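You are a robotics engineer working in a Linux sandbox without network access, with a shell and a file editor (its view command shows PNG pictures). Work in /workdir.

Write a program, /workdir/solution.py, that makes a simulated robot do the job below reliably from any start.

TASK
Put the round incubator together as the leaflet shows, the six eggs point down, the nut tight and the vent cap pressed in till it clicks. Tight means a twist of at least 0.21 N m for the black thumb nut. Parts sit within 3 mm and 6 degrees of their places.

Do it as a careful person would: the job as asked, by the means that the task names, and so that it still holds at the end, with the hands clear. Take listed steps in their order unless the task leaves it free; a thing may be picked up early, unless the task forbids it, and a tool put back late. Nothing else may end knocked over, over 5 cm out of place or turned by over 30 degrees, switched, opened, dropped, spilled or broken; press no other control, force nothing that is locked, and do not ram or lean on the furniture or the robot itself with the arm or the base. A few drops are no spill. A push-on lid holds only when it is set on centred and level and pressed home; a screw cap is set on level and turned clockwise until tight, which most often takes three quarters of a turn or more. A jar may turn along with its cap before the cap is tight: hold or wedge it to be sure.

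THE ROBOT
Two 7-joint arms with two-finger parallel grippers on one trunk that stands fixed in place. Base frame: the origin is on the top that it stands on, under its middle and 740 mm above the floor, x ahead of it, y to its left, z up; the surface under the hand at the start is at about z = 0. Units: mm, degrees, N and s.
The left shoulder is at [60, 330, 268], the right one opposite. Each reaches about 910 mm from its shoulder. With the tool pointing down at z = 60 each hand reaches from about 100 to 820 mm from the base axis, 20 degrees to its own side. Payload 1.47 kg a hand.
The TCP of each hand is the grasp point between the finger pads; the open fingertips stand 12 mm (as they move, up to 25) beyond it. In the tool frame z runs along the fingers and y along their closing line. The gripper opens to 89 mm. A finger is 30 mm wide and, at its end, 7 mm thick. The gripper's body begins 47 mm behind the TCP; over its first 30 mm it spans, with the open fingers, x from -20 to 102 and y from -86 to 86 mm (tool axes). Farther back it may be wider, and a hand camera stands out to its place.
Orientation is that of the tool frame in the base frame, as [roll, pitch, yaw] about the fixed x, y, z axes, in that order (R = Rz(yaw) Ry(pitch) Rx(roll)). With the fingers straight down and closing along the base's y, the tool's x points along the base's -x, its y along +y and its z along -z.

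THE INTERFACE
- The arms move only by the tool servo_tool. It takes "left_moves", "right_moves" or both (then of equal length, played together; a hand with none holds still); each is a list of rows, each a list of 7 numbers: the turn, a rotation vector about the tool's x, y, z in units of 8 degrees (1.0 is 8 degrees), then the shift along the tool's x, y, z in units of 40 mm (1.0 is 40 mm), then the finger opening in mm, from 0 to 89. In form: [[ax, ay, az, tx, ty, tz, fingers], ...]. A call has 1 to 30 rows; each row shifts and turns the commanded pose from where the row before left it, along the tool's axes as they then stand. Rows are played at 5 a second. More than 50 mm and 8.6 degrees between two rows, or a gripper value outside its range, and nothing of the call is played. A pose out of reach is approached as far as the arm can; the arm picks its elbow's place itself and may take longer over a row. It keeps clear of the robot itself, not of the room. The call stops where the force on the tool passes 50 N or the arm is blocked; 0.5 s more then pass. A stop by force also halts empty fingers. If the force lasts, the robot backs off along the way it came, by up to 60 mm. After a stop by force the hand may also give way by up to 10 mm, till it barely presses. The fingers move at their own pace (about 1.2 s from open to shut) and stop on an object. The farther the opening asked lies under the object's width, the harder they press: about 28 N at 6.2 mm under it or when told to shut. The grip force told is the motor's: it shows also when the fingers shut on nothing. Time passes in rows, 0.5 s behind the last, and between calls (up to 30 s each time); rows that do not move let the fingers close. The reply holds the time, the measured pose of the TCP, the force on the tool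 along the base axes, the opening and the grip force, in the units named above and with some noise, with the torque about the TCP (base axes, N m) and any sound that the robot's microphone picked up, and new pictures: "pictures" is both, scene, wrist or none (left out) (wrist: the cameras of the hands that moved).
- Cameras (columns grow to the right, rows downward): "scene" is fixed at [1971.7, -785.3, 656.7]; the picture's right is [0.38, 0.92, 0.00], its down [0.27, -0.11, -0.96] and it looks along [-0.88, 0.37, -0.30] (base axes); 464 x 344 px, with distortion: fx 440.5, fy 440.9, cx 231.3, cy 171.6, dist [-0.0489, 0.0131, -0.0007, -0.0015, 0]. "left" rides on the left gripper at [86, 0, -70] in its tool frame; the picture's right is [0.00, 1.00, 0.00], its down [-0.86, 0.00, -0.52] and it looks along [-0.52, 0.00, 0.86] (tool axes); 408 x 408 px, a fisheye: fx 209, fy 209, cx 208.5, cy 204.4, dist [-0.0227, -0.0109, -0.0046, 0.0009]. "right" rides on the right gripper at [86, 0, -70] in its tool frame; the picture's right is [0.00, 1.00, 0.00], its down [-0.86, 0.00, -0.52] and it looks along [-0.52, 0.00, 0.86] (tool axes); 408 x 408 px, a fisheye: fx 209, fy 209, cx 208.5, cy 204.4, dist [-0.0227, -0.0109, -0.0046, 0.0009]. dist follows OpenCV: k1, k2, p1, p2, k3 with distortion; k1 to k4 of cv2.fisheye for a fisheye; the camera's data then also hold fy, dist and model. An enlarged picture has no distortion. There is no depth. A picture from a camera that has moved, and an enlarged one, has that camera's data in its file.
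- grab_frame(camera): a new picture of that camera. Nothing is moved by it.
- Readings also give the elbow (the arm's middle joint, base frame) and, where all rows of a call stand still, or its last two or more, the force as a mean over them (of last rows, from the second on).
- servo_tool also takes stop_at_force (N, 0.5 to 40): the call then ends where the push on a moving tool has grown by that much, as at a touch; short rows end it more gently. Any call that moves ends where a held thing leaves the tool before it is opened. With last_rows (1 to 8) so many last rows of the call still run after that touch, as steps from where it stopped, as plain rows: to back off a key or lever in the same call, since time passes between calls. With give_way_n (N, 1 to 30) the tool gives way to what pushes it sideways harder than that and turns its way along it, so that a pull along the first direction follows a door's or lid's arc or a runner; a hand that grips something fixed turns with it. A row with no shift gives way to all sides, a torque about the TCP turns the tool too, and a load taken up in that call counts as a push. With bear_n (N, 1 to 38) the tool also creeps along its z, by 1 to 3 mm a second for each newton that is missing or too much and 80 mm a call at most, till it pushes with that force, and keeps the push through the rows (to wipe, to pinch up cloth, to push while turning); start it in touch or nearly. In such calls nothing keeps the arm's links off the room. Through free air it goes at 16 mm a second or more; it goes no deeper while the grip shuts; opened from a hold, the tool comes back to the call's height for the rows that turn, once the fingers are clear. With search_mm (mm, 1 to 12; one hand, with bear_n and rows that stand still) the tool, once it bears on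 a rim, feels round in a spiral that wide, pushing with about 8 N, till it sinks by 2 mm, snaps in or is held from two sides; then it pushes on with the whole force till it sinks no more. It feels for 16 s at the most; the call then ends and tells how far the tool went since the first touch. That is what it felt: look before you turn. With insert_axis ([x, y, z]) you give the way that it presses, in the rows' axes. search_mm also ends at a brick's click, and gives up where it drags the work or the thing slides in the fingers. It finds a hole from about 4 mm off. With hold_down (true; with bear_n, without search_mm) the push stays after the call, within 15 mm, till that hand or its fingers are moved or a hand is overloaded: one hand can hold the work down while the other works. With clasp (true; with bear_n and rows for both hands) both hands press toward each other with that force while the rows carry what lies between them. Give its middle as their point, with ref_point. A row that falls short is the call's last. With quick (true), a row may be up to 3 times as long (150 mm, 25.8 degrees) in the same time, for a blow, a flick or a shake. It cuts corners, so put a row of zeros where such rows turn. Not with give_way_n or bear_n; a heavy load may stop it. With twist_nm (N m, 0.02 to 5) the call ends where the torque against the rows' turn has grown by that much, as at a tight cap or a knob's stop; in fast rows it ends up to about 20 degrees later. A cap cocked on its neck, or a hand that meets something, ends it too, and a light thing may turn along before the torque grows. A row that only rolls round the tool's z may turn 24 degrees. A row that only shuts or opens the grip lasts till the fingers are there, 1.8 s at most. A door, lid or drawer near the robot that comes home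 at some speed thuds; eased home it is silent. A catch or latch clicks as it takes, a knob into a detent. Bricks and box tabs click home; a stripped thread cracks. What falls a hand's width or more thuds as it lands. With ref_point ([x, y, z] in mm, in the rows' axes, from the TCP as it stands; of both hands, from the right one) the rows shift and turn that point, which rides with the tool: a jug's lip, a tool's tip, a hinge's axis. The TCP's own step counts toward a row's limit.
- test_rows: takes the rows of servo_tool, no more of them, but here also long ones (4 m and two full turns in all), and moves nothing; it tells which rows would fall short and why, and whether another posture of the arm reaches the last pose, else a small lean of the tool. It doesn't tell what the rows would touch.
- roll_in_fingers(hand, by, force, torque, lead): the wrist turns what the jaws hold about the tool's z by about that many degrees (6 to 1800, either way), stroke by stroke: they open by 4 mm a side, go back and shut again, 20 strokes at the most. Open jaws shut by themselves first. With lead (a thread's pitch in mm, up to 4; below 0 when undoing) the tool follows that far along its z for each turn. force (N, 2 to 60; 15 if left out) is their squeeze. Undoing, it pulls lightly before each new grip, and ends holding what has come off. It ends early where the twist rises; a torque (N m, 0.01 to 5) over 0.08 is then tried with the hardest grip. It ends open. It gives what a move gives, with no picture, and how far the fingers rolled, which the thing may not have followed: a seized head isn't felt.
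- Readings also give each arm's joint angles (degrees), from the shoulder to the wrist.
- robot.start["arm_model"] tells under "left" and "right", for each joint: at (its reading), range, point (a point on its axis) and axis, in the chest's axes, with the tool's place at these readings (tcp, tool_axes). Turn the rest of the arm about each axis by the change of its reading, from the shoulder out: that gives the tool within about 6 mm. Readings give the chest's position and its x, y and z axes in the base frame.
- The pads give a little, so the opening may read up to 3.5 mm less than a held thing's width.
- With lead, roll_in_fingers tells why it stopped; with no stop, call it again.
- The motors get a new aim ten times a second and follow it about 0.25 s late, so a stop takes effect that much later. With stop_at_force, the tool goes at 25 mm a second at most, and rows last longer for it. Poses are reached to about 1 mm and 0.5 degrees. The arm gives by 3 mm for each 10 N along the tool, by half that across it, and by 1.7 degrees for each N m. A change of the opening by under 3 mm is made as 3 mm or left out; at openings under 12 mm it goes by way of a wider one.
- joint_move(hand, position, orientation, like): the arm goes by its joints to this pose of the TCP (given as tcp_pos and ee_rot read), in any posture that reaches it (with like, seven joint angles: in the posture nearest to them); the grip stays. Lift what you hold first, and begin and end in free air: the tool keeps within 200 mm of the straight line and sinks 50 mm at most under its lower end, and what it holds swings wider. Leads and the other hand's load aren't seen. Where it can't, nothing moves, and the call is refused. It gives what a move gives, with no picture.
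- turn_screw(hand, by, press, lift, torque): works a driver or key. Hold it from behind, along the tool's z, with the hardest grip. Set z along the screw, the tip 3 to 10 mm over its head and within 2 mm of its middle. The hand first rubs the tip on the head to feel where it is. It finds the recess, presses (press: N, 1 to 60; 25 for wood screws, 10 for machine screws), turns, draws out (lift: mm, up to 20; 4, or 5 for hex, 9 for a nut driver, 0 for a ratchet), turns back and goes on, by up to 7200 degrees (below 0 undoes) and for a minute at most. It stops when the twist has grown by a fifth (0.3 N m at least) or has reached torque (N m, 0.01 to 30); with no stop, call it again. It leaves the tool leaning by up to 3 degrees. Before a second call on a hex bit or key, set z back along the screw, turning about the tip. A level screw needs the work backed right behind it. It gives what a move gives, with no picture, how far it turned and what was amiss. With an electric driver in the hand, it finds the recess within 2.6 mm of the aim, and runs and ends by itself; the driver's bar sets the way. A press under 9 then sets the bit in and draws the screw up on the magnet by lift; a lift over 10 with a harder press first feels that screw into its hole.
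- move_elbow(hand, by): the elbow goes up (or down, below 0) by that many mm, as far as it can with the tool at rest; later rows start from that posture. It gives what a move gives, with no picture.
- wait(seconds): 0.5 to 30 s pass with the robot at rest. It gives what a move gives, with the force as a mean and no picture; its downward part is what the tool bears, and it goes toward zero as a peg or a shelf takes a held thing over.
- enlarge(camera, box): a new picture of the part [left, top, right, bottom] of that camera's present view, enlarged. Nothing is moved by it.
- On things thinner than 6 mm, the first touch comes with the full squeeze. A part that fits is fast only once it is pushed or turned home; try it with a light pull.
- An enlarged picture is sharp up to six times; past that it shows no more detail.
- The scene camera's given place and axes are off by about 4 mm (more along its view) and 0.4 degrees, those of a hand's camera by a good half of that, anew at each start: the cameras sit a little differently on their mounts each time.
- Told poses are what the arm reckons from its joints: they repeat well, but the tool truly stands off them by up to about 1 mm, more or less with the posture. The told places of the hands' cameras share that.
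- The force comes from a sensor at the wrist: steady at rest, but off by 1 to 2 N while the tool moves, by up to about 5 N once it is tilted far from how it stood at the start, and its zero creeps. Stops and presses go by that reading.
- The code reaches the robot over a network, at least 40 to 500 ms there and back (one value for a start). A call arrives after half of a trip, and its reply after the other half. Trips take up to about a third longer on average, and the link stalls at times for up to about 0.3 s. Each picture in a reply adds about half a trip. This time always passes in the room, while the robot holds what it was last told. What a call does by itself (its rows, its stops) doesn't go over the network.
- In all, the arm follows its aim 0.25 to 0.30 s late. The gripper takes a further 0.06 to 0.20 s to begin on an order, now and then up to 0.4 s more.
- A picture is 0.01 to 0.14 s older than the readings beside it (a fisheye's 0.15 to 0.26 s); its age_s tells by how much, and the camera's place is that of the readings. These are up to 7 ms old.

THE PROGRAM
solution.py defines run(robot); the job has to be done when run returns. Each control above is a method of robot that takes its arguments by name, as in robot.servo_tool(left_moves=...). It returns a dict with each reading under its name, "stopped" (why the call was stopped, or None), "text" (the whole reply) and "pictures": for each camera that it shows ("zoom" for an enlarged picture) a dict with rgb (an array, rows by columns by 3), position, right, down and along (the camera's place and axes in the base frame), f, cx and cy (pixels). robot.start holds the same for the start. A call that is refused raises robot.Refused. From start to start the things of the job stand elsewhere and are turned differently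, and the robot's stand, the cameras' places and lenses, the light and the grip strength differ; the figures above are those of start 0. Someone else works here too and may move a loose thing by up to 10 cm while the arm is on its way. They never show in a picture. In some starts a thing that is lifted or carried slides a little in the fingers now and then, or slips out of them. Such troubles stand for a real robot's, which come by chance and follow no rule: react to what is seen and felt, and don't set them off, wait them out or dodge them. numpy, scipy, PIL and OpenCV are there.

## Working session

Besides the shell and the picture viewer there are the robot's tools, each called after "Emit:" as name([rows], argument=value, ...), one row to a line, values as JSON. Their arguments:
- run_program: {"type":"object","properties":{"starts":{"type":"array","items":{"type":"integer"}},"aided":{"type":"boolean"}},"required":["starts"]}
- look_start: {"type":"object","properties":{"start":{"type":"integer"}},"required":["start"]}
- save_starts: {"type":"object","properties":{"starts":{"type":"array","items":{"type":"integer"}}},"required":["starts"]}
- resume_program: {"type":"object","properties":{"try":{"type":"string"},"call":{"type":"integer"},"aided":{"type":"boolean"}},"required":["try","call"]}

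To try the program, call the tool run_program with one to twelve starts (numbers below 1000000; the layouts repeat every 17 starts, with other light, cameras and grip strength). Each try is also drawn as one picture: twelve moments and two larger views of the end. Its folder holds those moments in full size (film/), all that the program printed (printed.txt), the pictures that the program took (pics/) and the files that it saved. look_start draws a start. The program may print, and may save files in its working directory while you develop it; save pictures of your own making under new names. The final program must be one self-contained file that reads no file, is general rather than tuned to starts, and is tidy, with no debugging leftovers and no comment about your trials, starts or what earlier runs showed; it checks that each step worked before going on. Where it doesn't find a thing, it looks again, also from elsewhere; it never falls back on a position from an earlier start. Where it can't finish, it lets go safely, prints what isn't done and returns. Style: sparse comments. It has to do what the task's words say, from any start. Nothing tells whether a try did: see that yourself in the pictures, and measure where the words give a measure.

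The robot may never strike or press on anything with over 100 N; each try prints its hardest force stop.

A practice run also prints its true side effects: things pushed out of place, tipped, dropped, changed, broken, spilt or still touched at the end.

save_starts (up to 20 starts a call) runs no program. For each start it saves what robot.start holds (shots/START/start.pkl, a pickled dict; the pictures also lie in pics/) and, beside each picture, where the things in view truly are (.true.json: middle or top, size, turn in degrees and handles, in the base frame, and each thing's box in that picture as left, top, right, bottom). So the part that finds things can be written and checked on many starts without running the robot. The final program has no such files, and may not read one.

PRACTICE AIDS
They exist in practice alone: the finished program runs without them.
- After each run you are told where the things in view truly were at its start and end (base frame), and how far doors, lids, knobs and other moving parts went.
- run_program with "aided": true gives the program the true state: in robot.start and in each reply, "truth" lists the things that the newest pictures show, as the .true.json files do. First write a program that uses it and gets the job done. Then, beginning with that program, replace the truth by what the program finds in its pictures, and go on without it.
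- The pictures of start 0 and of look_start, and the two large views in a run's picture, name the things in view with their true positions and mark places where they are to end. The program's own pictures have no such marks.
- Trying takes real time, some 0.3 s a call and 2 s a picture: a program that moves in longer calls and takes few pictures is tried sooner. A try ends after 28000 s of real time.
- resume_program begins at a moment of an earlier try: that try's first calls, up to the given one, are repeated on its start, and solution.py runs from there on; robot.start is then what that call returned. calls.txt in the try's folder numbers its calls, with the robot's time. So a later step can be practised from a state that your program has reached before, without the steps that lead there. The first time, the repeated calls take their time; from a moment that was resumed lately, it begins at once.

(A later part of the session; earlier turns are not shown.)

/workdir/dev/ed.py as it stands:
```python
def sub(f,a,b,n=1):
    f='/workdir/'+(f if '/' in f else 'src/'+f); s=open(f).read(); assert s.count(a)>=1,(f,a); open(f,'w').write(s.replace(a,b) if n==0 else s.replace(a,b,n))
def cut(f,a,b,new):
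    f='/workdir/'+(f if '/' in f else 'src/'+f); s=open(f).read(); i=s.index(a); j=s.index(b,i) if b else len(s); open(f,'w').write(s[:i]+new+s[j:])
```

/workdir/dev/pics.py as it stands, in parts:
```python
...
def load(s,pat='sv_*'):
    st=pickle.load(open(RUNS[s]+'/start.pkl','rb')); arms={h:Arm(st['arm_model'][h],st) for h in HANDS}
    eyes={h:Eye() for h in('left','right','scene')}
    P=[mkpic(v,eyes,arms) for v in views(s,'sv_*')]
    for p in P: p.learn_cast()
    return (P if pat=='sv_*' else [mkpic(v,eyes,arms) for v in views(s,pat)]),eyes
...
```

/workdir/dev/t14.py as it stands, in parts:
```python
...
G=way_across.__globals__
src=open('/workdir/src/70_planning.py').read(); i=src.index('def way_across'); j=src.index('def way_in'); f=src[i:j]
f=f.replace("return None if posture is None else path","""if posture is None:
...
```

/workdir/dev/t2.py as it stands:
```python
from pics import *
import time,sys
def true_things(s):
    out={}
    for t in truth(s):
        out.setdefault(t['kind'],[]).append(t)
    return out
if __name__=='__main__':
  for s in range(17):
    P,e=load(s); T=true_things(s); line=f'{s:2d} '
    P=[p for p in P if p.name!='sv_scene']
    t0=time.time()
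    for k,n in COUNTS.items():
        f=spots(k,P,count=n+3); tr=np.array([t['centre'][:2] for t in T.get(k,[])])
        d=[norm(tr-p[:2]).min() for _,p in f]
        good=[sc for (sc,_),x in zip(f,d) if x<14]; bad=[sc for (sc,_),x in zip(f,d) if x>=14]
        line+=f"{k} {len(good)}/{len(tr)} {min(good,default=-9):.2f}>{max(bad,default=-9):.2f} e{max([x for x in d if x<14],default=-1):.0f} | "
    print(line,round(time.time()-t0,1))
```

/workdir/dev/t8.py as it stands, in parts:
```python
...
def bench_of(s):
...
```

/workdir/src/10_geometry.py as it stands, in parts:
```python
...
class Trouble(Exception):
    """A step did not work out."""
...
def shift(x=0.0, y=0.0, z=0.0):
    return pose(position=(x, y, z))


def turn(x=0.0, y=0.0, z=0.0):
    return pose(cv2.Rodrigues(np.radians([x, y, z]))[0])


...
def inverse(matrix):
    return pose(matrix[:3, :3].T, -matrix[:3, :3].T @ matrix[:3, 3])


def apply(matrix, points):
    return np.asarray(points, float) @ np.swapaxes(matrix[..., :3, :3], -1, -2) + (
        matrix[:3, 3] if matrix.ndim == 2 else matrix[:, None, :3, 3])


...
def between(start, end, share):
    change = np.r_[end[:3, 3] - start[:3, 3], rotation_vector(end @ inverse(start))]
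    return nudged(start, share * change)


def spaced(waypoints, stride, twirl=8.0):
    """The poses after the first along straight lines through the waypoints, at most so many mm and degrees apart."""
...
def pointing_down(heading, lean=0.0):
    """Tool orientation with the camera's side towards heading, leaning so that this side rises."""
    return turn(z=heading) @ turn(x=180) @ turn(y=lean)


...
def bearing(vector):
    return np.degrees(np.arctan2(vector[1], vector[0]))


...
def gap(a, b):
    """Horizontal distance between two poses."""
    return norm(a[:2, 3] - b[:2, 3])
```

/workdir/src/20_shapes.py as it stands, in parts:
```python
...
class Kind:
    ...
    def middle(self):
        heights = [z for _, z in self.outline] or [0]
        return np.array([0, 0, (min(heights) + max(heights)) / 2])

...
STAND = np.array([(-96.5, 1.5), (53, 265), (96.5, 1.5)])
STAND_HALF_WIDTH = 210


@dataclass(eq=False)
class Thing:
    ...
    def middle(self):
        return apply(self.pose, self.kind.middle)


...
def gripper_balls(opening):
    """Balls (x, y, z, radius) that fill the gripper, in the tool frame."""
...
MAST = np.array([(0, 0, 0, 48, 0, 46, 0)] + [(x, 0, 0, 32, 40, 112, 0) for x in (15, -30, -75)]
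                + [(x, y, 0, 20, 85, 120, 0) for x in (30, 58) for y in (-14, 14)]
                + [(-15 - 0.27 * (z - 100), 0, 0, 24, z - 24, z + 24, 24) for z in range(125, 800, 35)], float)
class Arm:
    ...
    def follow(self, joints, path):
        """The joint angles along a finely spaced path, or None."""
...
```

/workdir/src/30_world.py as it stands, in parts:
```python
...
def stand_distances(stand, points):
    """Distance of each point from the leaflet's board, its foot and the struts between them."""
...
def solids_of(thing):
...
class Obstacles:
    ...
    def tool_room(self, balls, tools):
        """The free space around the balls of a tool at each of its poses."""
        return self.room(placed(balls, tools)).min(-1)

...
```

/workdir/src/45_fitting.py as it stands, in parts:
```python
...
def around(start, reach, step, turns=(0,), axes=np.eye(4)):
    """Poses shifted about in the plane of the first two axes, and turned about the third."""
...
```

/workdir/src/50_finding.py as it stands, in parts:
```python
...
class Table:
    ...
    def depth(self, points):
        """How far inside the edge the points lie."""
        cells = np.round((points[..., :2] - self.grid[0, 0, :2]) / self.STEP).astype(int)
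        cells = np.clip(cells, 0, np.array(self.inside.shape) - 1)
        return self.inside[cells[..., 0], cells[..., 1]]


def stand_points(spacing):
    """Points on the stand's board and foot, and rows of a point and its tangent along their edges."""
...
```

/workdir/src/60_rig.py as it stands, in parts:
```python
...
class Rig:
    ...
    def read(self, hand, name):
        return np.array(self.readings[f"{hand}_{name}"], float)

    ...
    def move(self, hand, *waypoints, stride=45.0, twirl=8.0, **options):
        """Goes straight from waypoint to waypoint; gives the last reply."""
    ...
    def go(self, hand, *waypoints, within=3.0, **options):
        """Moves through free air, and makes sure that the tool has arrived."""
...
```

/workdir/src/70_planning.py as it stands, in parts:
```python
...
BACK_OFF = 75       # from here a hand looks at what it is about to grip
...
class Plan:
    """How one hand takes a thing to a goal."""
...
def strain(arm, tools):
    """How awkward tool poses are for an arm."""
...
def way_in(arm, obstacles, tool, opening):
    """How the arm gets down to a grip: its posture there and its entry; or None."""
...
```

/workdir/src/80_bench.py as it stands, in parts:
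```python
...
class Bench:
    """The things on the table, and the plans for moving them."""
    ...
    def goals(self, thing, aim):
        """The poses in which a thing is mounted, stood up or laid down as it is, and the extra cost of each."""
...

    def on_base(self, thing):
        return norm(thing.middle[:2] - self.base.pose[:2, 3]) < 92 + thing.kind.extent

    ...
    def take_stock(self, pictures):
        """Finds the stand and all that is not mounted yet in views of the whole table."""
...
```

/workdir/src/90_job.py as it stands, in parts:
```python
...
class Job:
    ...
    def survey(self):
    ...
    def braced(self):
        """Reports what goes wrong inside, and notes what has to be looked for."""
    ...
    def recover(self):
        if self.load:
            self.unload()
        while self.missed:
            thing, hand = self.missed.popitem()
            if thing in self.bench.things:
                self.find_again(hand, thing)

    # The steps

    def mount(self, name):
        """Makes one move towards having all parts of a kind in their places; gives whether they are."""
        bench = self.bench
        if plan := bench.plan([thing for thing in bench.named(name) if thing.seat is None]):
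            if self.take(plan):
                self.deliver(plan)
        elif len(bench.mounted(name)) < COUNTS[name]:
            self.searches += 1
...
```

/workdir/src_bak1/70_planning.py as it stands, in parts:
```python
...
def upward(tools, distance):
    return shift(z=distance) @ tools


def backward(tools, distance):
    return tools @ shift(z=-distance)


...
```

View /tmp/a.png

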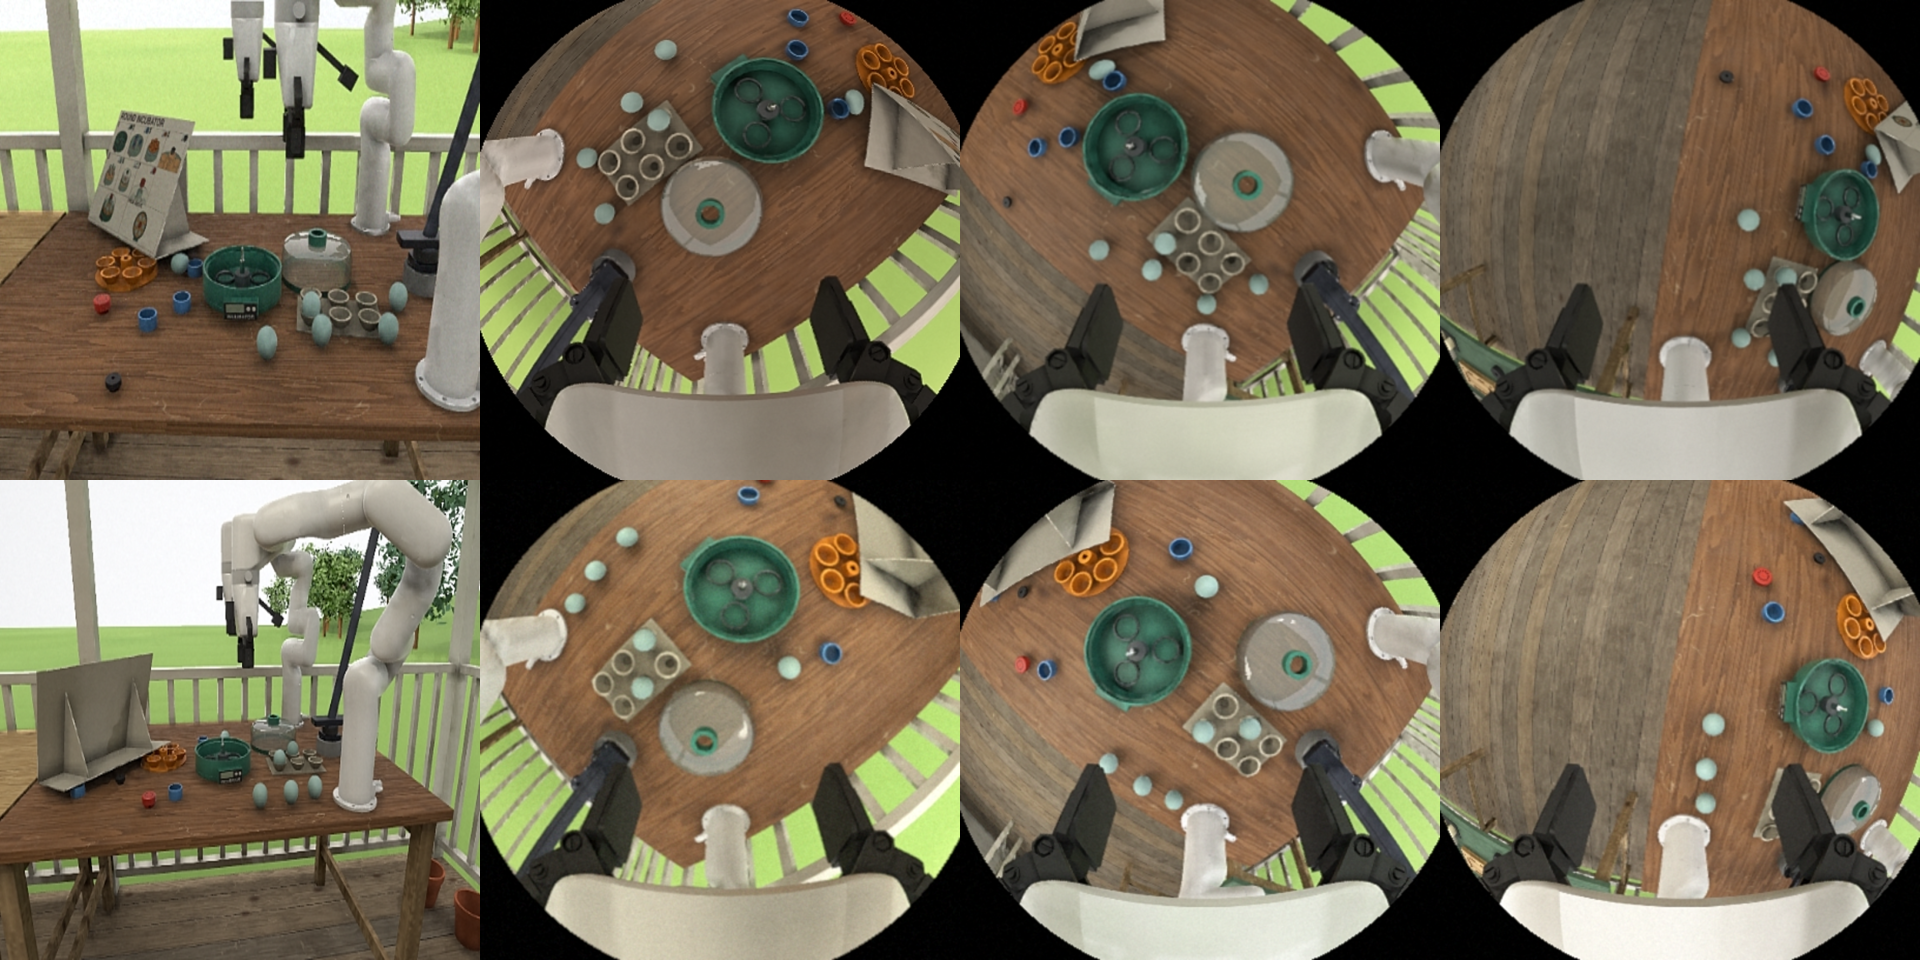

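```bash
cd /workdir/dev; python - <<'E'
from t8 import *
import json
for s in (1,18,35,52,6,23,40,57):
    T={}
    for f in glob.glob(f'/workdir/shots/{s}/pics/*.true.json')+glob.glob(f'/workdir/shots/{s}/*.true.json'):
        d=json.load(open(f)); d=d if isinstance(d,list) else d.get('things',d)
        for t in d: T[(t['name'],tuple(t['centre']))]=t
    print(s,[(t['name'][:8],t['centre'],t['yaw'],t['tilt']) for t in T.values() if t['name']=='leaflet' or 'carou' in t['name'] or t['centre'][0]>880 or (t['tilt']>30)])
for s in (1,6):
    b=bench_of(s); S=b.stand.pose; print(s,S.round(3))
    print('corners',[apply(S,(x,*yz)).round() for x in(-210,210) for yz in STAND])
    for t in b.things:
        if stand_distances(S,t.middle)<120: print(t.name,t.middle.round(),'local',apply(inverse(S),t.middle).round(),stand_distances(S,t.middle).round())
    P,e=load(s); P=[p for p in P if p.name!='sv_scene' and p.name[-1] not in '01']
    c=Bench(b.rig); c.take_stock(P); print([(t.name,t.middle[:2].round().tolist()) for t in c.things])
E
```

```text
1 [('egg caro', [796.0, -38.0, 17.0], 121.0, 0), ('hatching', [648.0, -46.0, 21.0], -64.0, 84)]
18 [('egg caro', [795.0, -38.0, 17.0], 121.0, 0), ('hatching', [648.0, -46.0, 21.0], -64.0, 84), ('leaflet', [797.0, -259.0, 147.0], 135.0, 5)]
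35 [('egg caro', [796.0, -38.0, 17.0], 121.0, 0), ('hatching', [648.0, -46.0, 21.0], -64.0, 84)]
52 [('egg caro', [796.0, -38.0, 17.0], 121.0, 0), ('hatching', [648.0, -46.0, 21.0], -64.0, 84)]
6 [('water po', [898.0, 190.0, 13.0], -161.0, 0), ('egg caro', [654.0, -11.0, 17.0], 179.0, 0)]
23 [('water po', [898.0, 190.0, 13.0], -161.0, 0), ('egg caro', [654.0, -11.0, 17.0], 179.0, 0), ('leaflet', [857.0, 8.0, 149.0], 46.0, 9)]
40 [('water po', [898.0, 190.0, 13.0], -161.0, 0), ('egg caro', [654.0, -11.0, 17.0], 179.0, 0)]
57 [('water po', [898.0, 190.0, 13.0], -161.0, 0), ('egg caro', [654.0, -11.0, 17.0], 179.0, 0), ('leaflet', [857.0, 8.0, 149.0], 46.0, 9)]
1 [[  -0.72   -0.7    -0.    796.63]
 [   0.69   -0.71   -0.09 -243.35]
 [   0.06   -0.07    1.      9.54]
 [   0.      0.      0.      1.  ]]
corners [array([1015., -320.,    4.]), array([ 910., -451.,  257.]), array([ 880., -458.,   -8.]), array([713., -29.,  31.]), array([ 609., -160.,  283.]), array([ 579., -167.,   18.])]
pot [605. -39.  12.] local [279. -13. -15.] 69.0
carousel [796. -38.   2.] local [ 142. -146.  -26.] 55.0
egg [648. -46.  21.] local [244. -38.  -6.] 33.0
[('base', [473.0, 42.0]), ('carousel', [796.0, -35.0]), ('dome', [276.0, -35.0]), ('holder', [241.0, 133.0]), ('pot', [606.0, -37.0]), ('pot', [685.0, 179.0]), ('pot', [616.0, 110.0]), ('cap', [809.0, 130.0]), ('nut', [710.0, 357.0]), ('egg', [414.0, 268.0]), ('egg', [296.0, 227.0]), ('egg', [151.0, 218.0]), ('egg', [96.0, 104.0]), ('egg', [310.0, 157.0]), ('egg', [644.0, -45.0])]
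6 [[  0.69  -0.71   0.12 843.52]
 [  0.72   0.68  -0.1   22.84]
 [ -0.01   0.16   0.99  23.69]
 [  0.     0.     0.     1.  ]]
corners [array([ 768., -195.,   11.]), array([ 692., -121.,  295.]), array([630., -64.,  42.]), array([1057.,  109.,    9.]), array([982., 183., 292.]), array([920., 241.,  39.])]
pot [898. 190.  12.] local [159.  73. -22.] 22.0
carousel [654. -11.   2.] local [-155.  109.  -40.] 42.0
nut [781. 136.   9.] local [ 39. 120. -34.] 40.0
[('base', [437.0, 77.0]), ('carousel', [656.0, -11.0]), ('dome', [213.0, -92.0]), ('holder', [170.0, 91.0]), ('pot', [503.0, -130.0]), ('pot', [599.0, 243.0]), ('cap', [675.0, 278.0]), ('nut', [782.0, 135.0]), ('egg', [259.0, 321.0]), ('egg', [179.0, 306.0]), ('egg', [354.0, 326.0]), ('egg', [416.0, -96.0]), ('egg', [172.0, 57.0]), ('egg', [239.0, 123.0])]
```

```bash
cd /workdir; python - <<'E'
import sys; sys.path.insert(0,'dev')
from ed import *
s=open('src/70_planning.py').read()
s+='''

def stand_grips(stand):
    """Tool poses that grip the top edge of the leaflet's board."""
    edge = stand.pose @ shift(0, *STAND[1]) @ turn(x=bearing(STAND[1] - STAND[0]) - 90)
    return np.array([edge @ shift(x) @ pointing_down(heading, lean)
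                     for x, heading, lean in product(range(-120, 121, 15), (0, 180), range(0, 46, 9))])


def plan_stand_move(bench, goals):
    """The handiest way to lift the leaflet's stand to one of the first goals, held near its middle; or None."""
    stand, tools, choices = bench.stand, stand_grips(bench.stand), []
    grasps = inverse(stand.pose) @ tools
    for (hand, arm), (rank, goal) in product(bench.rig.arms.items(), enumerate(goals[:25])):
        costs = (np.maximum(strain(arm, upward(tools, 15)), strain(arm, upward(goal @ grasps, 15))) / 4
                 + np.abs(grasps[:, 0, 3]) / 5 + rank / 3)
        choices += [(costs[i], hand, i, rank) for i in np.flatnonzero(np.isfinite(costs))]
    for _, hand, index, rank in sorted(choices)[:300]:
        arm, obstacles, tool, end = bench.rig.arms[hand], bench.obstacles(hand), tools[index], goals[rank] @ grasps[index]
        path = upward(np.array([tool, shift(*(goals[rank] - stand.pose)[:2, 3]) @ tool, end]), 15)
        approach = obstacles.tool_room(gripper_balls(STAND_OPENING), tool) > 2 and way_in(arm, obstacles, tool, STAND_OPENING)
        if approach and arm.follow(approach[0], spaced([tool, *path, end], 20)):
            return Plan(stand, hand, grasps[index], approach[1], list(path), goals[rank], False)
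    return None
'''
open('src/70_planning.py','w').write(s)
sub('20_shapes.py','STAND_HALF_WIDTH = 210\n','STAND_HALF_WIDTH = 210\nSTAND_OPENING = 56\n')
sub('80_bench.py','''    def on_base(self, thing):''','''    def stand_places(self, home):
        """Clear places for the leaflet's stand, those nearest to home first."""
        start, faces = self.stand.pose, apply(self.stand.pose, stand_points(30)[0])
        hollow = faces[(faces[:, 2] > 22) & (apply(inverse(start), faces)[:, 2] < 3)]
        solids = np.vstack([solids_of(thing) for thing in self.things] + [MAST[:1]]
                           + [arm.column for arm in self.rig.arms.values()])
        balls = np.vstack([solids[:, [0, 1, 3]], hollow * (1, 1, 0)])

        def room(stand):
            return stand_distances(stand, balls * (1, 1, 0)) - balls[:, 2]

        places = []
        for goal in around(shift(*home[:2, 3]) @ turn(z=bearing(home[:, 0])), 150, 15):
            passing = np.min([room(between(start, goal, share)) for share in (0.25, 0.5, 0.75)], 0)
            if room(goal).min() > 12 and (passing > np.minimum(room(start) - 25, 0)).all() and self.table.depth(goal[:3, 3]) > 90:
                places.append((gap(goal, home) - 1.2 * min(room(goal).min(), 45), goal))
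        return [goal for _, goal in sorted(places, key=lambda place: place[0])]

    def on_base(self, thing):''')
sub('90_job.py','''    # The steps
''','''    def move_stand(self, home):
        """Lifts the leaflet's stand to the clear place nearest to home."""
        rig, stand = self.rig, self.bench.stand
        plan = plan_stand_move(self.bench, self.bench.stand_places(home))
        if not plan:
            raise Trouble("no way to move the leaflet's stand was found")
        hand, grip, end = plan.hand, stand.pose @ plan.grasp, plan.goal @ plan.grasp
        self.approach(hand, backward(grip, BACK_OFF), plan.entry, STAND_OPENING, [grip, *plan.path, end])
        if not rig.move(hand, grip, stride=5, stop_at_force=3)["stopped"] and 0.5 < rig.grip(hand, 0) < 8:
            with self.braced():
                rig.go(hand, *plan.path, stride=8, twirl=2)
            rig.move(hand, upward(rig.tool(hand), -40), stride=3, stop_at_force=3)
        rig.grip(hand, STAND_OPENING)
        rig.move(hand, backward(rig.tool(hand), BACK_OFF))
        self.bench.take_stock(self.survey())

    # The steps
''')
E
cat > dev/t17.py <<'E'
from t8 import *
for s in map(int,sys.argv[1:]):
    b=bench_of(s); b.things=[t for t in b.things if t.middle[0]<890]; t0=time.time()
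    G=b.stand_places(b.stand.pose); print(s,len(G),[(g-b.stand.pose)[:2,3].round().tolist() for g in G[:12]],time.time()-t0)
    p=plan_stand_move(b,G); print(p and (p.hand,p.grasp.round(2),(p.goal-b.stand.pose)[:2,3],strain(b.rig.arms[p.hand],np.array(p.path))),time.time()-t0)
    home=b.stand.pose; b.stand.pose=p.goal; 
    line=''
    for t in b.things:
        if t.middle[0]>600: q=b.plan([t]); line+=f"{t.name} {q and (q.hand,q.final)} "
    print(line)
    b.things=[t for t in b.things if t.name in('base','holder')]
    G=b.stand_places(home); p=plan_stand_move(b,G); print(p and (p.hand,p.grasp[:3,3].round(2),(p.goal-home)[:2,3]))
E
cd dev; python t17.py 1 6; grep -h refined ../runs/0[234]*/log.txt | sed -E 's/.*\)\] //' | sort | uniq | awk '{print $(NF-2)}' | sort -n | uniq -c | tr '\n' ' '
```

```text
1 3 [[-135.0, -75.0], [-150.0, -75.0], [-150.0, -60.0]] 0.22820425033569336
('right', array([[ -0.71,   0.  ,  -0.71,  -0.  ],
       [  0.35,   0.87,  -0.35,  53.  ],
       [  0.62,  -0.49,  -0.62, 265.  ],
       [  0.  ,   0.  ,   0.  ,   1.  ]]), array([-135.,  -75.]), array([6.83, 5.31, 5.37])) 0.2520577907562256
pot ('left', True) pot ('right', True) pot ('left', True) carousel ('right', True) egg None nut ('left', True) cap ('left', True) 
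('right', array([  0.,  53., 265.]), array([0., 0.]))
6 53 [[105.0, -90.0], [90.0, -105.0], [90.0, -90.0], [120.0, -75.0], [105.0, -75.0], [105.0, -105.0], [90.0, -75.0], [75.0, -105.0], [75.0, -120.0], [75.0, -90.0], [90.0, -120.0], [120.0, -90.0]] 0.24812650680541992
('right', array([[  0.71,   0.  ,   0.71, -30.  ],
       [  0.35,  -0.87,  -0.35,  53.  ],
       [  0.62,   0.49,  -0.62, 265.  ],
       [  0.  ,   0.  ,   0.  ,   1.  ]]), array([  75., -120.]), array([19.7 , 31.7 , 15.09])) 0.6717302799224854
carousel ('left', True) nut ('left', True) cap ('left', True) 
('right', array([ -0.,  53., 265.]), array([0., 0.]))
      5 0.2       4 0.3       3 0.4       3 0.5       5 0.6       1 0.7       1 0.8       1 0.9       4 1.0       1 1.1       1 73.8 
```

```bash
cd /workdir; ls; ls src dev; wc -l src/*; cat dev/build.sh
```

```text
dev
pics
runs
shots
solution.py
src
src_bak1
src_bak2
start0
dev:
a1.py
a2.py
a3.py
a4.py
a5.py
a6.py
a7.py
b1.py
b2.py
b3.py
b4.py
b5.py
b6.py
build.sh
c1.py
data.py
dbg.py
e1.py
e10.py
e11.py
e12.py
e13.py
e14.py
e15.py
e16.py
e17.py
e18.py
e2.py
e3.py
e4.py
e5.py
e6.py
e7.py
e8.py
e9.py
ed.py
explib.py
f1.py
f2.py
g1.py
h1.py
h2.py
h3.py
h4.py
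lib.py
m1.py
m2.py
m3.py
m4.py
m5.py
meas.py
mont.py
near.pkl
pics.py
rp.py
t1.py
t10.py
t11.py
t12.py
t13.py
t14.py
t15.py
t16.py
t17.py
t2.py
t3.py
t4.py
t5.py
t6.py
t7.py
t8.py
t9.py
x.py

src:
10_geometry.py
20_shapes.py
30_world.py
40_pictures.py
45_fitting.py
50_finding.py
60_rig.py
70_planning.py
80_bench.py
90_job.py
  126 src/10_geometry.py
  206 src/20_shapes.py
   77 src/30_world.py
  164 src/40_pictures.py
  140 src/45_fitting.py
  211 src/50_finding.py
  117 src/60_rig.py
  227 src/70_planning.py
  211 src/80_bench.py
  466 src/90_job.py
 1945 total
#!/bin/bash
# usage: build.sh [extra files]  -> solution.py
cd /workdir; cat src/[1-9]*.py "$@" > solution.py
```

```bash
cd /workdir; cat src/90_job.py
```

```text
# ---------------------------------------------------------------- the job

OUTLOOKS = ((20, 310, 0), (62, 295, 0), (50, 400, 0), (35, 520, 15), (26, 640, 35), PARKED)
SEATED = 4.5        # a part that stops higher than this over its seat is not in
PECKS = [*polar(0.8, range(0, 360, 60)), *polar(1.6, range(0, 360, 30))]
NUT_HOME = 76       # the nut's height when it is run down
TIGHT = 0.32        # N m, with a margin for the noise in the readings


class Job:
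    def __init__(self, robot):
        self.rig = Rig(robot)
        self.bench = Bench(self.rig)
        self.parked = set()
        self.load = None            # the working hand and the thing that it holds
        self.held = None            # that thing's pose in the tool frame
        self.missed = {}            # things that were not found in their places, and by which hand
        self.base_seen = False      # whether the base was looked for since the last part went on
        self.searches = 0           # how often since then no part was found that could be taken

    # Getting about with empty hands

    def rise(self, hand):
        rig, tool, obstacles = self.rig, self.rig.tool(hand), self.bench.obstacles(hand)
        if tool[2, 3] < 100:
            rig.go(hand, max((upward(tool, 60), backward(tool, 60)),
                             key=lambda end: obstacles.tool_room(gripper_balls(rig.opening[hand]), end)), within=12)
        for enough in (HIGH - 15, HIGH - 60, HIGH - 160):
            tool = rig.tool(hand)
            if tool[2, 3] > enough:
                return
            way = self.bench.things and way_up(rig.arms[hand], obstacles, rig.joints(hand), tool, rig.opening[hand])
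            with suppress(Trouble):
                return rig.go(hand, way[0] if way else upward(tool, HIGH - tool[2, 3]), within=12)
            rig.call("move_elbow", hand=hand, by=120)
        raise Trouble(f"the {hand} hand does not get up")

    def park(self, hand):
        if hand not in self.parked:
            self.rise(hand)
            target = outlook(self.rig.arms[hand], *PARKED)
            self.rig.swing(hand, target, self.rig.arms[hand].posture(target))
            self.parked.add(hand)

    def arrive(self, hand, entry, joints):
        self.park(HANDS[hand == "left"])
        self.rise(hand)
        self.parked.discard(hand)
        self.rig.swing(hand, entry, joints)

    def approach(self, hand, hover, entry, opening, onward=()):
        """Goes to a pose over the table, straight if it is near and else by the entry, provided that it can go onward."""
        rig, arm, obstacles = self.rig, self.rig.arms[hand], self.bench.obstacles(hand)
        path, planned = spaced([rig.tool(hand), hover], 12), arm.follow(entry[1], spaced([entry[0], hover], 30))
        near = hand not in self.parked and len(path) <= 16 and obstacles.tool_room(gripper_balls(opening), path).min() > 8
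        posture = passable(arm, obstacles, rig.joints(hand), path) if near and planned else None
        if posture is None or np.abs(posture - planned[-1]).max() > 30:
            self.arrive(hand, *entry)
        if not rig.can_follow(hand, [hover, *onward]):
            raise Trouble(f"the {hand} arm cannot go the planned way")
        rig.opening[hand] = opening
        rig.go(hand, hover)

    def make_room(self):
        for hand in HANDS:
            self.rise(hand)
        for hand in ("right", "left", "right"):
            with suppress(Trouble):
                self.park(hand)
        if len(self.parked) < 2:
            raise Trouble("the arms could not be parked")

    # Looking

    def survey(self):
        pictures = []
        for hand, view in product(HANDS, OUTLOOKS):
            target = outlook(self.rig.arms[hand], *view)
            self.arrive(hand, target, self.rig.arms[hand].posture(target))
            self.rig.grip(hand, 89)
            pictures.append(self.rig.frame(hand))
        return pictures

    def look_around(self, hand, thing):
        """Whole and enlarged views of a large thing, from as many as three sides."""
        rig, arm, obstacles = self.rig, self.rig.arms[hand], self.bench.obstacles(hand)
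        ahead, pictures = bearing(thing.pose[:3, 3] - arm.shoulder), []
        for side in (-105, 0, 105):
            for lean, height in product((0, 12, 24, 36), (140, 180, 230)):
                hover = (shift(*thing.middle) @ turn(*polar(lean, ahead - 90)) @ pointing_down(ahead + side)
                         @ shift(-20, 0, -height))
                handy = obstacles.tool_room(gripper_balls(89), hover) > 15 and strain(arm, hover[None])[0] < 25
                approach = handy and way_in(arm, obstacles, backward(hover, -BACK_OFF), 89)
                if approach:
                    with suppress(Trouble):
                        self.approach(hand, hover, approach[1], 89)
                        pictures += [rig.frame(hand), rig.zoom(hand, thing.middle, 85)]
                    break
        for picture in pictures:
            picture.blockers = self.bench.blockers(thing)
        return pictures

    def calibrate(self, hand):
        """Finds how the camera sits on the hand, from views of the base or else of the carousel."""
        for thing in self.bench.named("base") + self.bench.named("carousel"):
            pictures, eye, loose = self.look_around(hand, thing), self.rig.eyes[hand], freedoms(4, 4, yaw=3)
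            if len(pictures) < 4:
                continue
            eye.mount, rough, results = np.zeros(6), copy(thing), []
            fit(rough, pictures, loose, (10, 7, 5), thing.kind.colour)
            for depth in (0, -5, 5):
                eye.mount, trial = depth * np.array([-0.52, 0, 0.86, 0, 0, 0]), copy(rough)
                met = fit(trial, pictures, loose, (6, 5, 4, 3, 2.5, 2, 1.5, 1, 0.7, 0.7), calibrate=True)
                results.append((met, trial.pose, eye.mount))
            met, thing.pose, eye.mount = max(results, key=lambda result: result[0])
            if met < 0.55:
                eye.mount = np.zeros(6)
                raise Trouble(f"the {thing.name} is not where it was seen")
            return

    def get_bearings(self):
        self.make_room()
        pictures = self.survey()
        self.bench.take_stock(pictures)
        if not self.bench.named("base"):
            raise Trouble("the base was not found")
        for hand in HANDS[::-1]:
            self.calibrate(hand)
        self.bench.base.seat = np.eye(4)
        self.bench.follow(self.bench.base)
        self.bench.refine(pictures)

    def close_up(self, hand, thing, centre=None):
        """An enlarged view of a thing, or of its part around a centre."""
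        radius = thing.kind.radius + 26
        picture = self.rig.zoom(hand, *((thing.middle, radius) if centre is None else (centre, min(radius, 80))))
        picture.blockers = self.bench.blockers(thing)
        return picture

    def locate(self, hand, thing):
        """Finds out from nearby how and where exactly a loose thing lies."""
        trial = copy(thing)
        if self.bench.examine(trial, [self.close_up(hand, thing)]) < 0.55:
            self.bench.mistakes.append(copy(thing))
            raise Missing(hand, thing)
        thing.pose = trial.pose

    def measure(self, hand, thing, centre=None, lean=0):
        """The exact pose of a thing that should be within a few millimetres of its place, at its known height."""
        picture, yaw = self.close_up(hand, thing, centre), bool(thing.kind.turns)
        freedom = freedoms(2, 2, 0.8, lean, lean, yaw, pivot=thing.middle - thing.pose[:3, 3])
        trials = [copy(thing), copy(thing)]
        search(trials[1], [picture], 8, 1, (-6, -3, 0, 3, 6) if thing.name == "carousel" else (0,))
        met, trial = max(((fit(trial, [picture], freedom), trial) for trial in trials), key=lambda pair: pair[0])
        if met < 0.5:
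            raise Missing(hand, thing)
        return upward(trial.pose, thing.middle[2] - trial.middle[2])

    def find_again(self, hand, thing):
        """Looks for a thing that is not where it was: around the hand, on the base, and all over the table."""
        rig, bench = self.rig, self.bench
        rig.call("wait", seconds=2)
        self.rise(hand)
        rig.grip(hand, 89)
        if thing.seat is not None:
            if not (bench.find_base([rig.frame(hand)]) or bench.find_base(self.survey())):
                raise Trouble("the base was not found again")
            if not bench.mounted("carousel") and (pictures := self.look_around(hand, bench.base)):
                match(bench.base, pictures, turned=True)
                bench.follow(bench.base)
            self.base_seen = True
            return
        searches = [lambda: bench.find_on_table(thing, rig.frame(hand)), lambda: self.search_base(thing, hand)]
        if not any(found() for found in searches[::-1 if bench.on_base(thing) else 1]):
            bench.take_stock(self.survey())

    def search_base(self, thing, hand):
        for looker in (hand, HANDS[hand == "left"]):
            pictures = self.look_around(looker, self.bench.base)
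            if len(pictures) >= 4:
                return self.bench.find_on_base(thing, pictures)
        return False

    def check_guide(self, hand, thing, goal):
        """Measures anew where the base stands, by the part that takes the thing."""
        centre = goal[:3, 3] + polar(thing.kind.radius, heading_of(self.rig.tool(hand)), 10)
        (guide,) = self.bench.mounted(GUIDES[thing.name])
        with suppress(Missing):
            guide.pose = self.measure(hand, guide, centre)
            return self.bench.follow(guide)
        if not self.base_seen:
            self.bench.find_base([self.rig.frame(hand)])
            raise Missing(hand, self.bench.base)

    def check_hold(self):
        """Measures how the thing sits between the fingers."""
        hand, thing = self.load
        tool = self.rig.tool(hand)
        thing.pose = tool @ self.held
        picture = self.close_up(hand, thing)
        yaw, pivot = 2 * bool(thing.kind.turns), thing.middle - thing.pose[:3, 3]
        best = copy(thing)
        met = fit(best, [picture], freedoms(1, 1, 0.6, 0, 0.5, yaw, tool, pivot))
        best.pose = upward(best.pose, thing.middle[2] - best.middle[2])
        for colour in (thing.kind.colour, None) * (met < 0.75):
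            slid = copy(thing)
            search(slid, [picture], 15, 1.5, range(-16, 17, 8), tool @ turn(x=90), colour)
            slid_met = fit(slid, [picture], freedoms(3, 1, 3, 0, 6, yaw, tool, pivot), (3, 2.5, 2, 1.5, 1, 0.7, 0.7))
            if slid_met > max(met + 0.06, 0.55):
                best, met = slid, slid_met
        if met < 0.35:
            raise Trouble(f"the {thing.name} does not sit in the fingers as it should")
        thing.pose, self.held = best.pose, inverse(tool) @ best.pose

    # Handling

    def take(self, plan):
        """Grips the plan's thing; gives False where it does not lie as the plan assumed."""
        rig, thing, hand, kind = self.rig, plan.thing, plan.hand, plan.thing.kind
        grip = thing.pose @ plan.grasp
        thing.refused.append((hand, grip))
        self.approach(hand, backward(grip, BACK_OFF), plan.entry, kind.opening, [grip, *plan.path, plan.goal @ plan.grasp])
        self.locate(hand, thing)
        if differ(grip, thing.pose @ plan.grasp, 5, 8):
            thing.refused.pop()
            return False
        grip = thing.pose @ plan.grasp
        rig.go(hand, backward(grip, BACK_OFF - 25))
        rig.move(hand, grip, stride=5, stop_at_force=5)
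        thing.pose = self.measure(hand, thing)
        if differ(rig.tool(hand), thing.pose @ plan.grasp, 3.5, 10):
            raise Trouble(f"the fingers did not get around the {thing.name}")
        self.load, self.held = (hand, thing), inverse(rig.tool(hand)) @ thing.pose
        self.held[1, 3] -= apply(self.held, kind.middle)[1]
        if abs(rig.grip(hand, kind.width - kind.squeeze) - kind.width + 0.5) > 3 or not rig.gripping(hand):
            self.let_go()
            raise Trouble(f"the fingers did not close on the {thing.name}")
        return True

    def height_over(self, goal):
        """How far the held thing is above its goal."""
        hand, thing = self.load
        if not self.rig.gripping(hand):
            raise Trouble(f"the {thing.name} slipped out")
        thing.pose = self.rig.tool(hand) @ self.held
        return thing.pose[2, 3] - goal[2, 3]

    def lower(self, goal, lead):
        """Sets the held thing down at the goal; where it meets the rim of its guide, it tries places close around."""
        (hand, thing), rig = self.load, self.rig
        target, gently = goal @ inverse(self.held), {"stop_at_force": 3 if thing.name == "egg" else 4.5}
        rig.go(hand, upward(target, rig.tool(hand)[2, 3] - target[2, 3]), within=1.5)
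        if not rig.move(hand, upward(target, lead + 4), stride=5, **gently)["stopped"]:
            rig.go(hand, upward(target, lead + 4), within=0.5)
            rig.move(hand, upward(target, -4), stride=3, **gently)
        for aside in PECKS:
            height = self.height_over(goal)
            if thing.name == "egg" or not SEATED < height < lead + 3:
                break
            aim = shift(*aside) @ target
            rig.move(hand, upward(rig.tool(hand), 3), upward(aim, height + 3), upward(aim, -4), stride=2.2, **gently)

    def let_go(self):
        hand, thing = self.load
        self.rig.grip(hand, thing.kind.release)
        self.load = None

    def deliver(self, plan):
        rig, bench, thing, hand = self.rig, self.bench, plan.thing, plan.hand
        path = plan.path
        for _ in range(5):
            seat = inverse(bench.base.pose) @ plan.goal
            rig.go(hand, *path, stride=30)
            self.check_hold()
            if plan.final:
                self.check_guide(hand, thing, plan.goal)
            goal = bench.base.pose @ seat if plan.final else plan.goal
            if differ(plan.goal @ plan.grasp, goal @ inverse(self.held), 6, 6):
                plan = bench.plan_onward(hand, thing, AIMS if plan.final else AIMS[1:])
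                path = plan.path
                continue
            plan.goal, path = goal, [rig.tool(hand)]
            self.lower(goal, thing.kind.lead if plan.final else 1)
            if self.height_over(goal) < (SEATED if plan.final else 7):
                break
            path.insert(0, upward(rig.tool(hand), path[0][2, 3] - rig.tool(hand)[2, 3]))
        else:
            raise Trouble(f"the {thing.name} did not go in")
        self.let_go()
        thing.pose, thing.refused = shift(*(thing.pose - goal)[:2, 3]) @ goal, []
        rig.go(hand, upward(rig.tool(hand), BACK_OFF))
        found = self.measure(hand, thing, lean=5)
        if norm(apply(found, thing.kind.middle) - thing.middle) > 4 or tilt_of(found @ inverse(thing.pose)) > 5.5:
            raise Missing(hand, thing)
        if plan.final:
            thing.seat, self.base_seen, self.searches = seat, False, 0

    @contextmanager
    def braced(self):
        """Reports what goes wrong inside, and notes what has to be looked for."""
        try:
            yield
        except Trouble as trouble:
            print(trouble)
            if isinstance(trouble, Missing):
                self.missed[trouble.thing] = trouble.hand

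    def unload(self):
        """Sets down what is still held; by feel, where it is not clear how it sits in the fingers."""
        (hand, thing), rig = self.load, self.rig
        thing.pose = rig.tool(hand) @ self.held
        if rig.gripping(hand):
            with self.braced():
                plan = self.bench.plan_onward(hand, thing, AIMS[1:])
                try:
                    self.check_hold()
                except Trouble:
                    rig.go(hand, *upward(np.array(plan.path), thing.kind.extent - 20), stop_at_force=8)
                else:
                    self.deliver(plan)
        if self.load:
            if rig.gripping(hand):
                rig.move(hand, upward(rig.tool(hand), -rig.tool(hand)[2, 3]), stride=5, stop_at_force=8)
            thing.pose, self.missed[thing] = rig.tool(hand) @ self.held, hand
            self.let_go()

    def recover(self):
        if self.load:
            self.unload()
        while self.missed:
            thing, hand = self.missed.popitem()
            if thing in self.bench.things:
                self.find_again(hand, thing)

    def move_stand(self, home):
        """Lifts the leaflet's stand to the clear place nearest to home."""
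        rig, stand = self.rig, self.bench.stand
        plan = plan_stand_move(self.bench, self.bench.stand_places(home))
        if not plan:
            raise Trouble("no way to move the leaflet's stand was found")
        hand, grip, end = plan.hand, stand.pose @ plan.grasp, plan.goal @ plan.grasp
        self.approach(hand, backward(grip, BACK_OFF), plan.entry, STAND_OPENING, [grip, *plan.path, end])
        if not rig.move(hand, grip, stride=5, stop_at_force=3)["stopped"] and 0.5 < rig.grip(hand, 0) < 8:
            with self.braced():
                rig.go(hand, *plan.path, stride=8, twirl=2)
            rig.move(hand, upward(rig.tool(hand), -40), stride=3, stop_at_force=3)
        rig.grip(hand, STAND_OPENING)
        rig.move(hand, backward(rig.tool(hand), BACK_OFF))
        self.bench.take_stock(self.survey())

    # The steps

    def mount(self, name):
        """Makes one move towards having all parts of a kind in their places; gives whether they are."""
        bench = self.bench
        if plan := bench.plan([thing for thing in bench.named(name) if thing.seat is None]):
            if self.take(plan):
                self.deliver(plan)
        elif len(bench.mounted(name)) < COUNTS[name]:
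            self.searches += 1
            bench.take_stock(self.survey())
            fallen = Thing(name, bench.base.pose)
            if len(bench.named(name)) < COUNTS[name] and self.search_base(fallen, HANDS[0]):
                bench.things.append(fallen)
        return len(bench.mounted(name)) == COUNTS[name]

    def hover_over(self, thing, height, opening):
        """Brings the handier hand upright over a mounted thing; gives it and its pose at a height in that thing's frame."""
        choices = []
        for (hand, arm), side in product(self.rig.arms.items(), (-30, 0, -60, 30, -90, 60)):
            tool = shift(*apply(thing.pose, (0, 0, height))) @ pointing_down(bearing(thing.pose[:3, 3] - arm.shoulder) + side)
            choices.append((strain(arm, tool[None])[0] + 2 * (hand in self.parked), hand, tool))
        for _, hand, tool in sorted(choices, key=lambda choice: choice[0]):
            approach = way_in(self.rig.arms[hand], self.bench.obstacles(hand), tool, opening)
            if approach:
                self.approach(hand, upward(tool, 45), approach[1], opening, [tool])
                thing.pose = self.measure(hand, thing)
                return hand, shift(*apply(thing.pose, (0, 0, height))) @ pose(tool[:3, :3])
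        raise Trouble(f"no hand can get over the {thing.name}")

    def twist_firmly(self, hand):
        """Turns what is between the fingers on, bearing down so that the base stays; gives whether it got tight."""
        rig, twists = self.rig, [0, 0]
        rest, slack = rig.read(hand, "wrist_force"), rig.read(hand, "ft_torque")[2]
        rig.grip(hand, 0)
        for down, twist in [(2, 0)] * 2 + [(0, 0)] + [(0, 3)] * 18:
            rig.creep(hand, np.r_[0.12 * (rig.read(hand, "wrist_force") - rest)[:2], -down], twist)
            twists.append(rig.read(hand, "ft_torque")[2] - slack)
            if sorted(twists)[-2] >= TIGHT:
                break
        print(np.round(twists, 2))
        return sorted(twists)[-2] >= TIGHT

    def tighten(self, name):
        rig, (nut,) = self.rig, self.bench.mounted(name)
        height, opening = nut.kind.tips[0] + fingertip(nut.kind.width), nut.kind.width + 12
        hand, grip = self.hover_over(nut, height, opening)
        self.missed[nut] = hand
        if rig.move(hand, grip, stride=5, stop_at_force=5)["stopped"]:
            raise Trouble("the fingers did not get around the nut")
        start = rig.tool(hand)[2, 3] - nut.seat[2, 3]
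        for _ in range(5):
            if rig.call("roll_in_fingers", hand=hand, by=720, force=20, torque=0.1, lead=1.0)["stopped"]:
                break
        nut.seat = shift(z=max(rig.tool(hand)[2, 3] - start, NUT_HOME))
        tight = self.twist_firmly(hand) and nut.seat[2, 3] < NUT_HOME + 3.5
        rig.grip(hand, opening)
        rig.go(hand, upward(rig.tool(hand), BACK_OFF))
        if tight:
            nut.seat = shift(z=NUT_HOME)
        return tight

    def press_home(self, name):
        rig, (cap,) = self.rig, self.bench.mounted(name)
        hand, top = self.hover_over(cap, 26 + fingertip(0), 0)
        rig.go(hand, upward(top, 12), within=0.6)
        rest = rig.read(hand, "wrist_force")
        rig.move(hand, upward(top, -5), stride=3, stop_at_force=4)
        heard = None
        for _ in range(14):
            force = rig.read(hand, "wrist_force") - rest
            if heard or force[2] > 44:
                break
            heard = rig.creep(hand, np.r_[0.12 * force[:2], -2.5]).get("heard")
        rig.move(hand, upward(rig.tool(hand), 80))
        if not heard:
            raise Trouble("the cap did not click")
        return True

    def persist(self, tries, action, *arguments):
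        """Repeats an action until it is done, and recovers from what goes wrong on the way."""
        for _ in range(tries):
            with self.braced():
                self.recover()
                if action(*arguments):
                    return True
            if self.searches > 3:
                break
        return False

    def assemble(self):
        """Takes the leaflet's steps in order; gives those that are not done."""
        steps = [("find the base", 3, lambda _: self.get_bearings() or True, "base"),
                 ("put the pots in", 30, self.mount, "pot"),
                 ("put the carousel on", 15, self.mount, "carousel"),
                 ("put the nut on", 20, self.mount, "nut"),
                 ("tighten the nut", 6, self.tighten, "nut"),
                 ("put the eggs in", 50, self.mount, "egg"),
                 ("put the dome on", 15, self.mount, "dome"),
                 ("put the cap in", 20, self.mount, "cap"),
                 ("press the cap home", 3, self.press_home, "cap")]
        while steps and self.persist(*steps[0][1:]):
            steps.pop(0)
        return [step[0] for step in steps]


def run(robot):
    job = Job(robot)
    undone = job.assemble()
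    with job.braced():
        if job.load:
            job.unload()
        job.make_room()
    print("Not done: " + "; ".join(undone) if undone else "The incubator is put together.")
```

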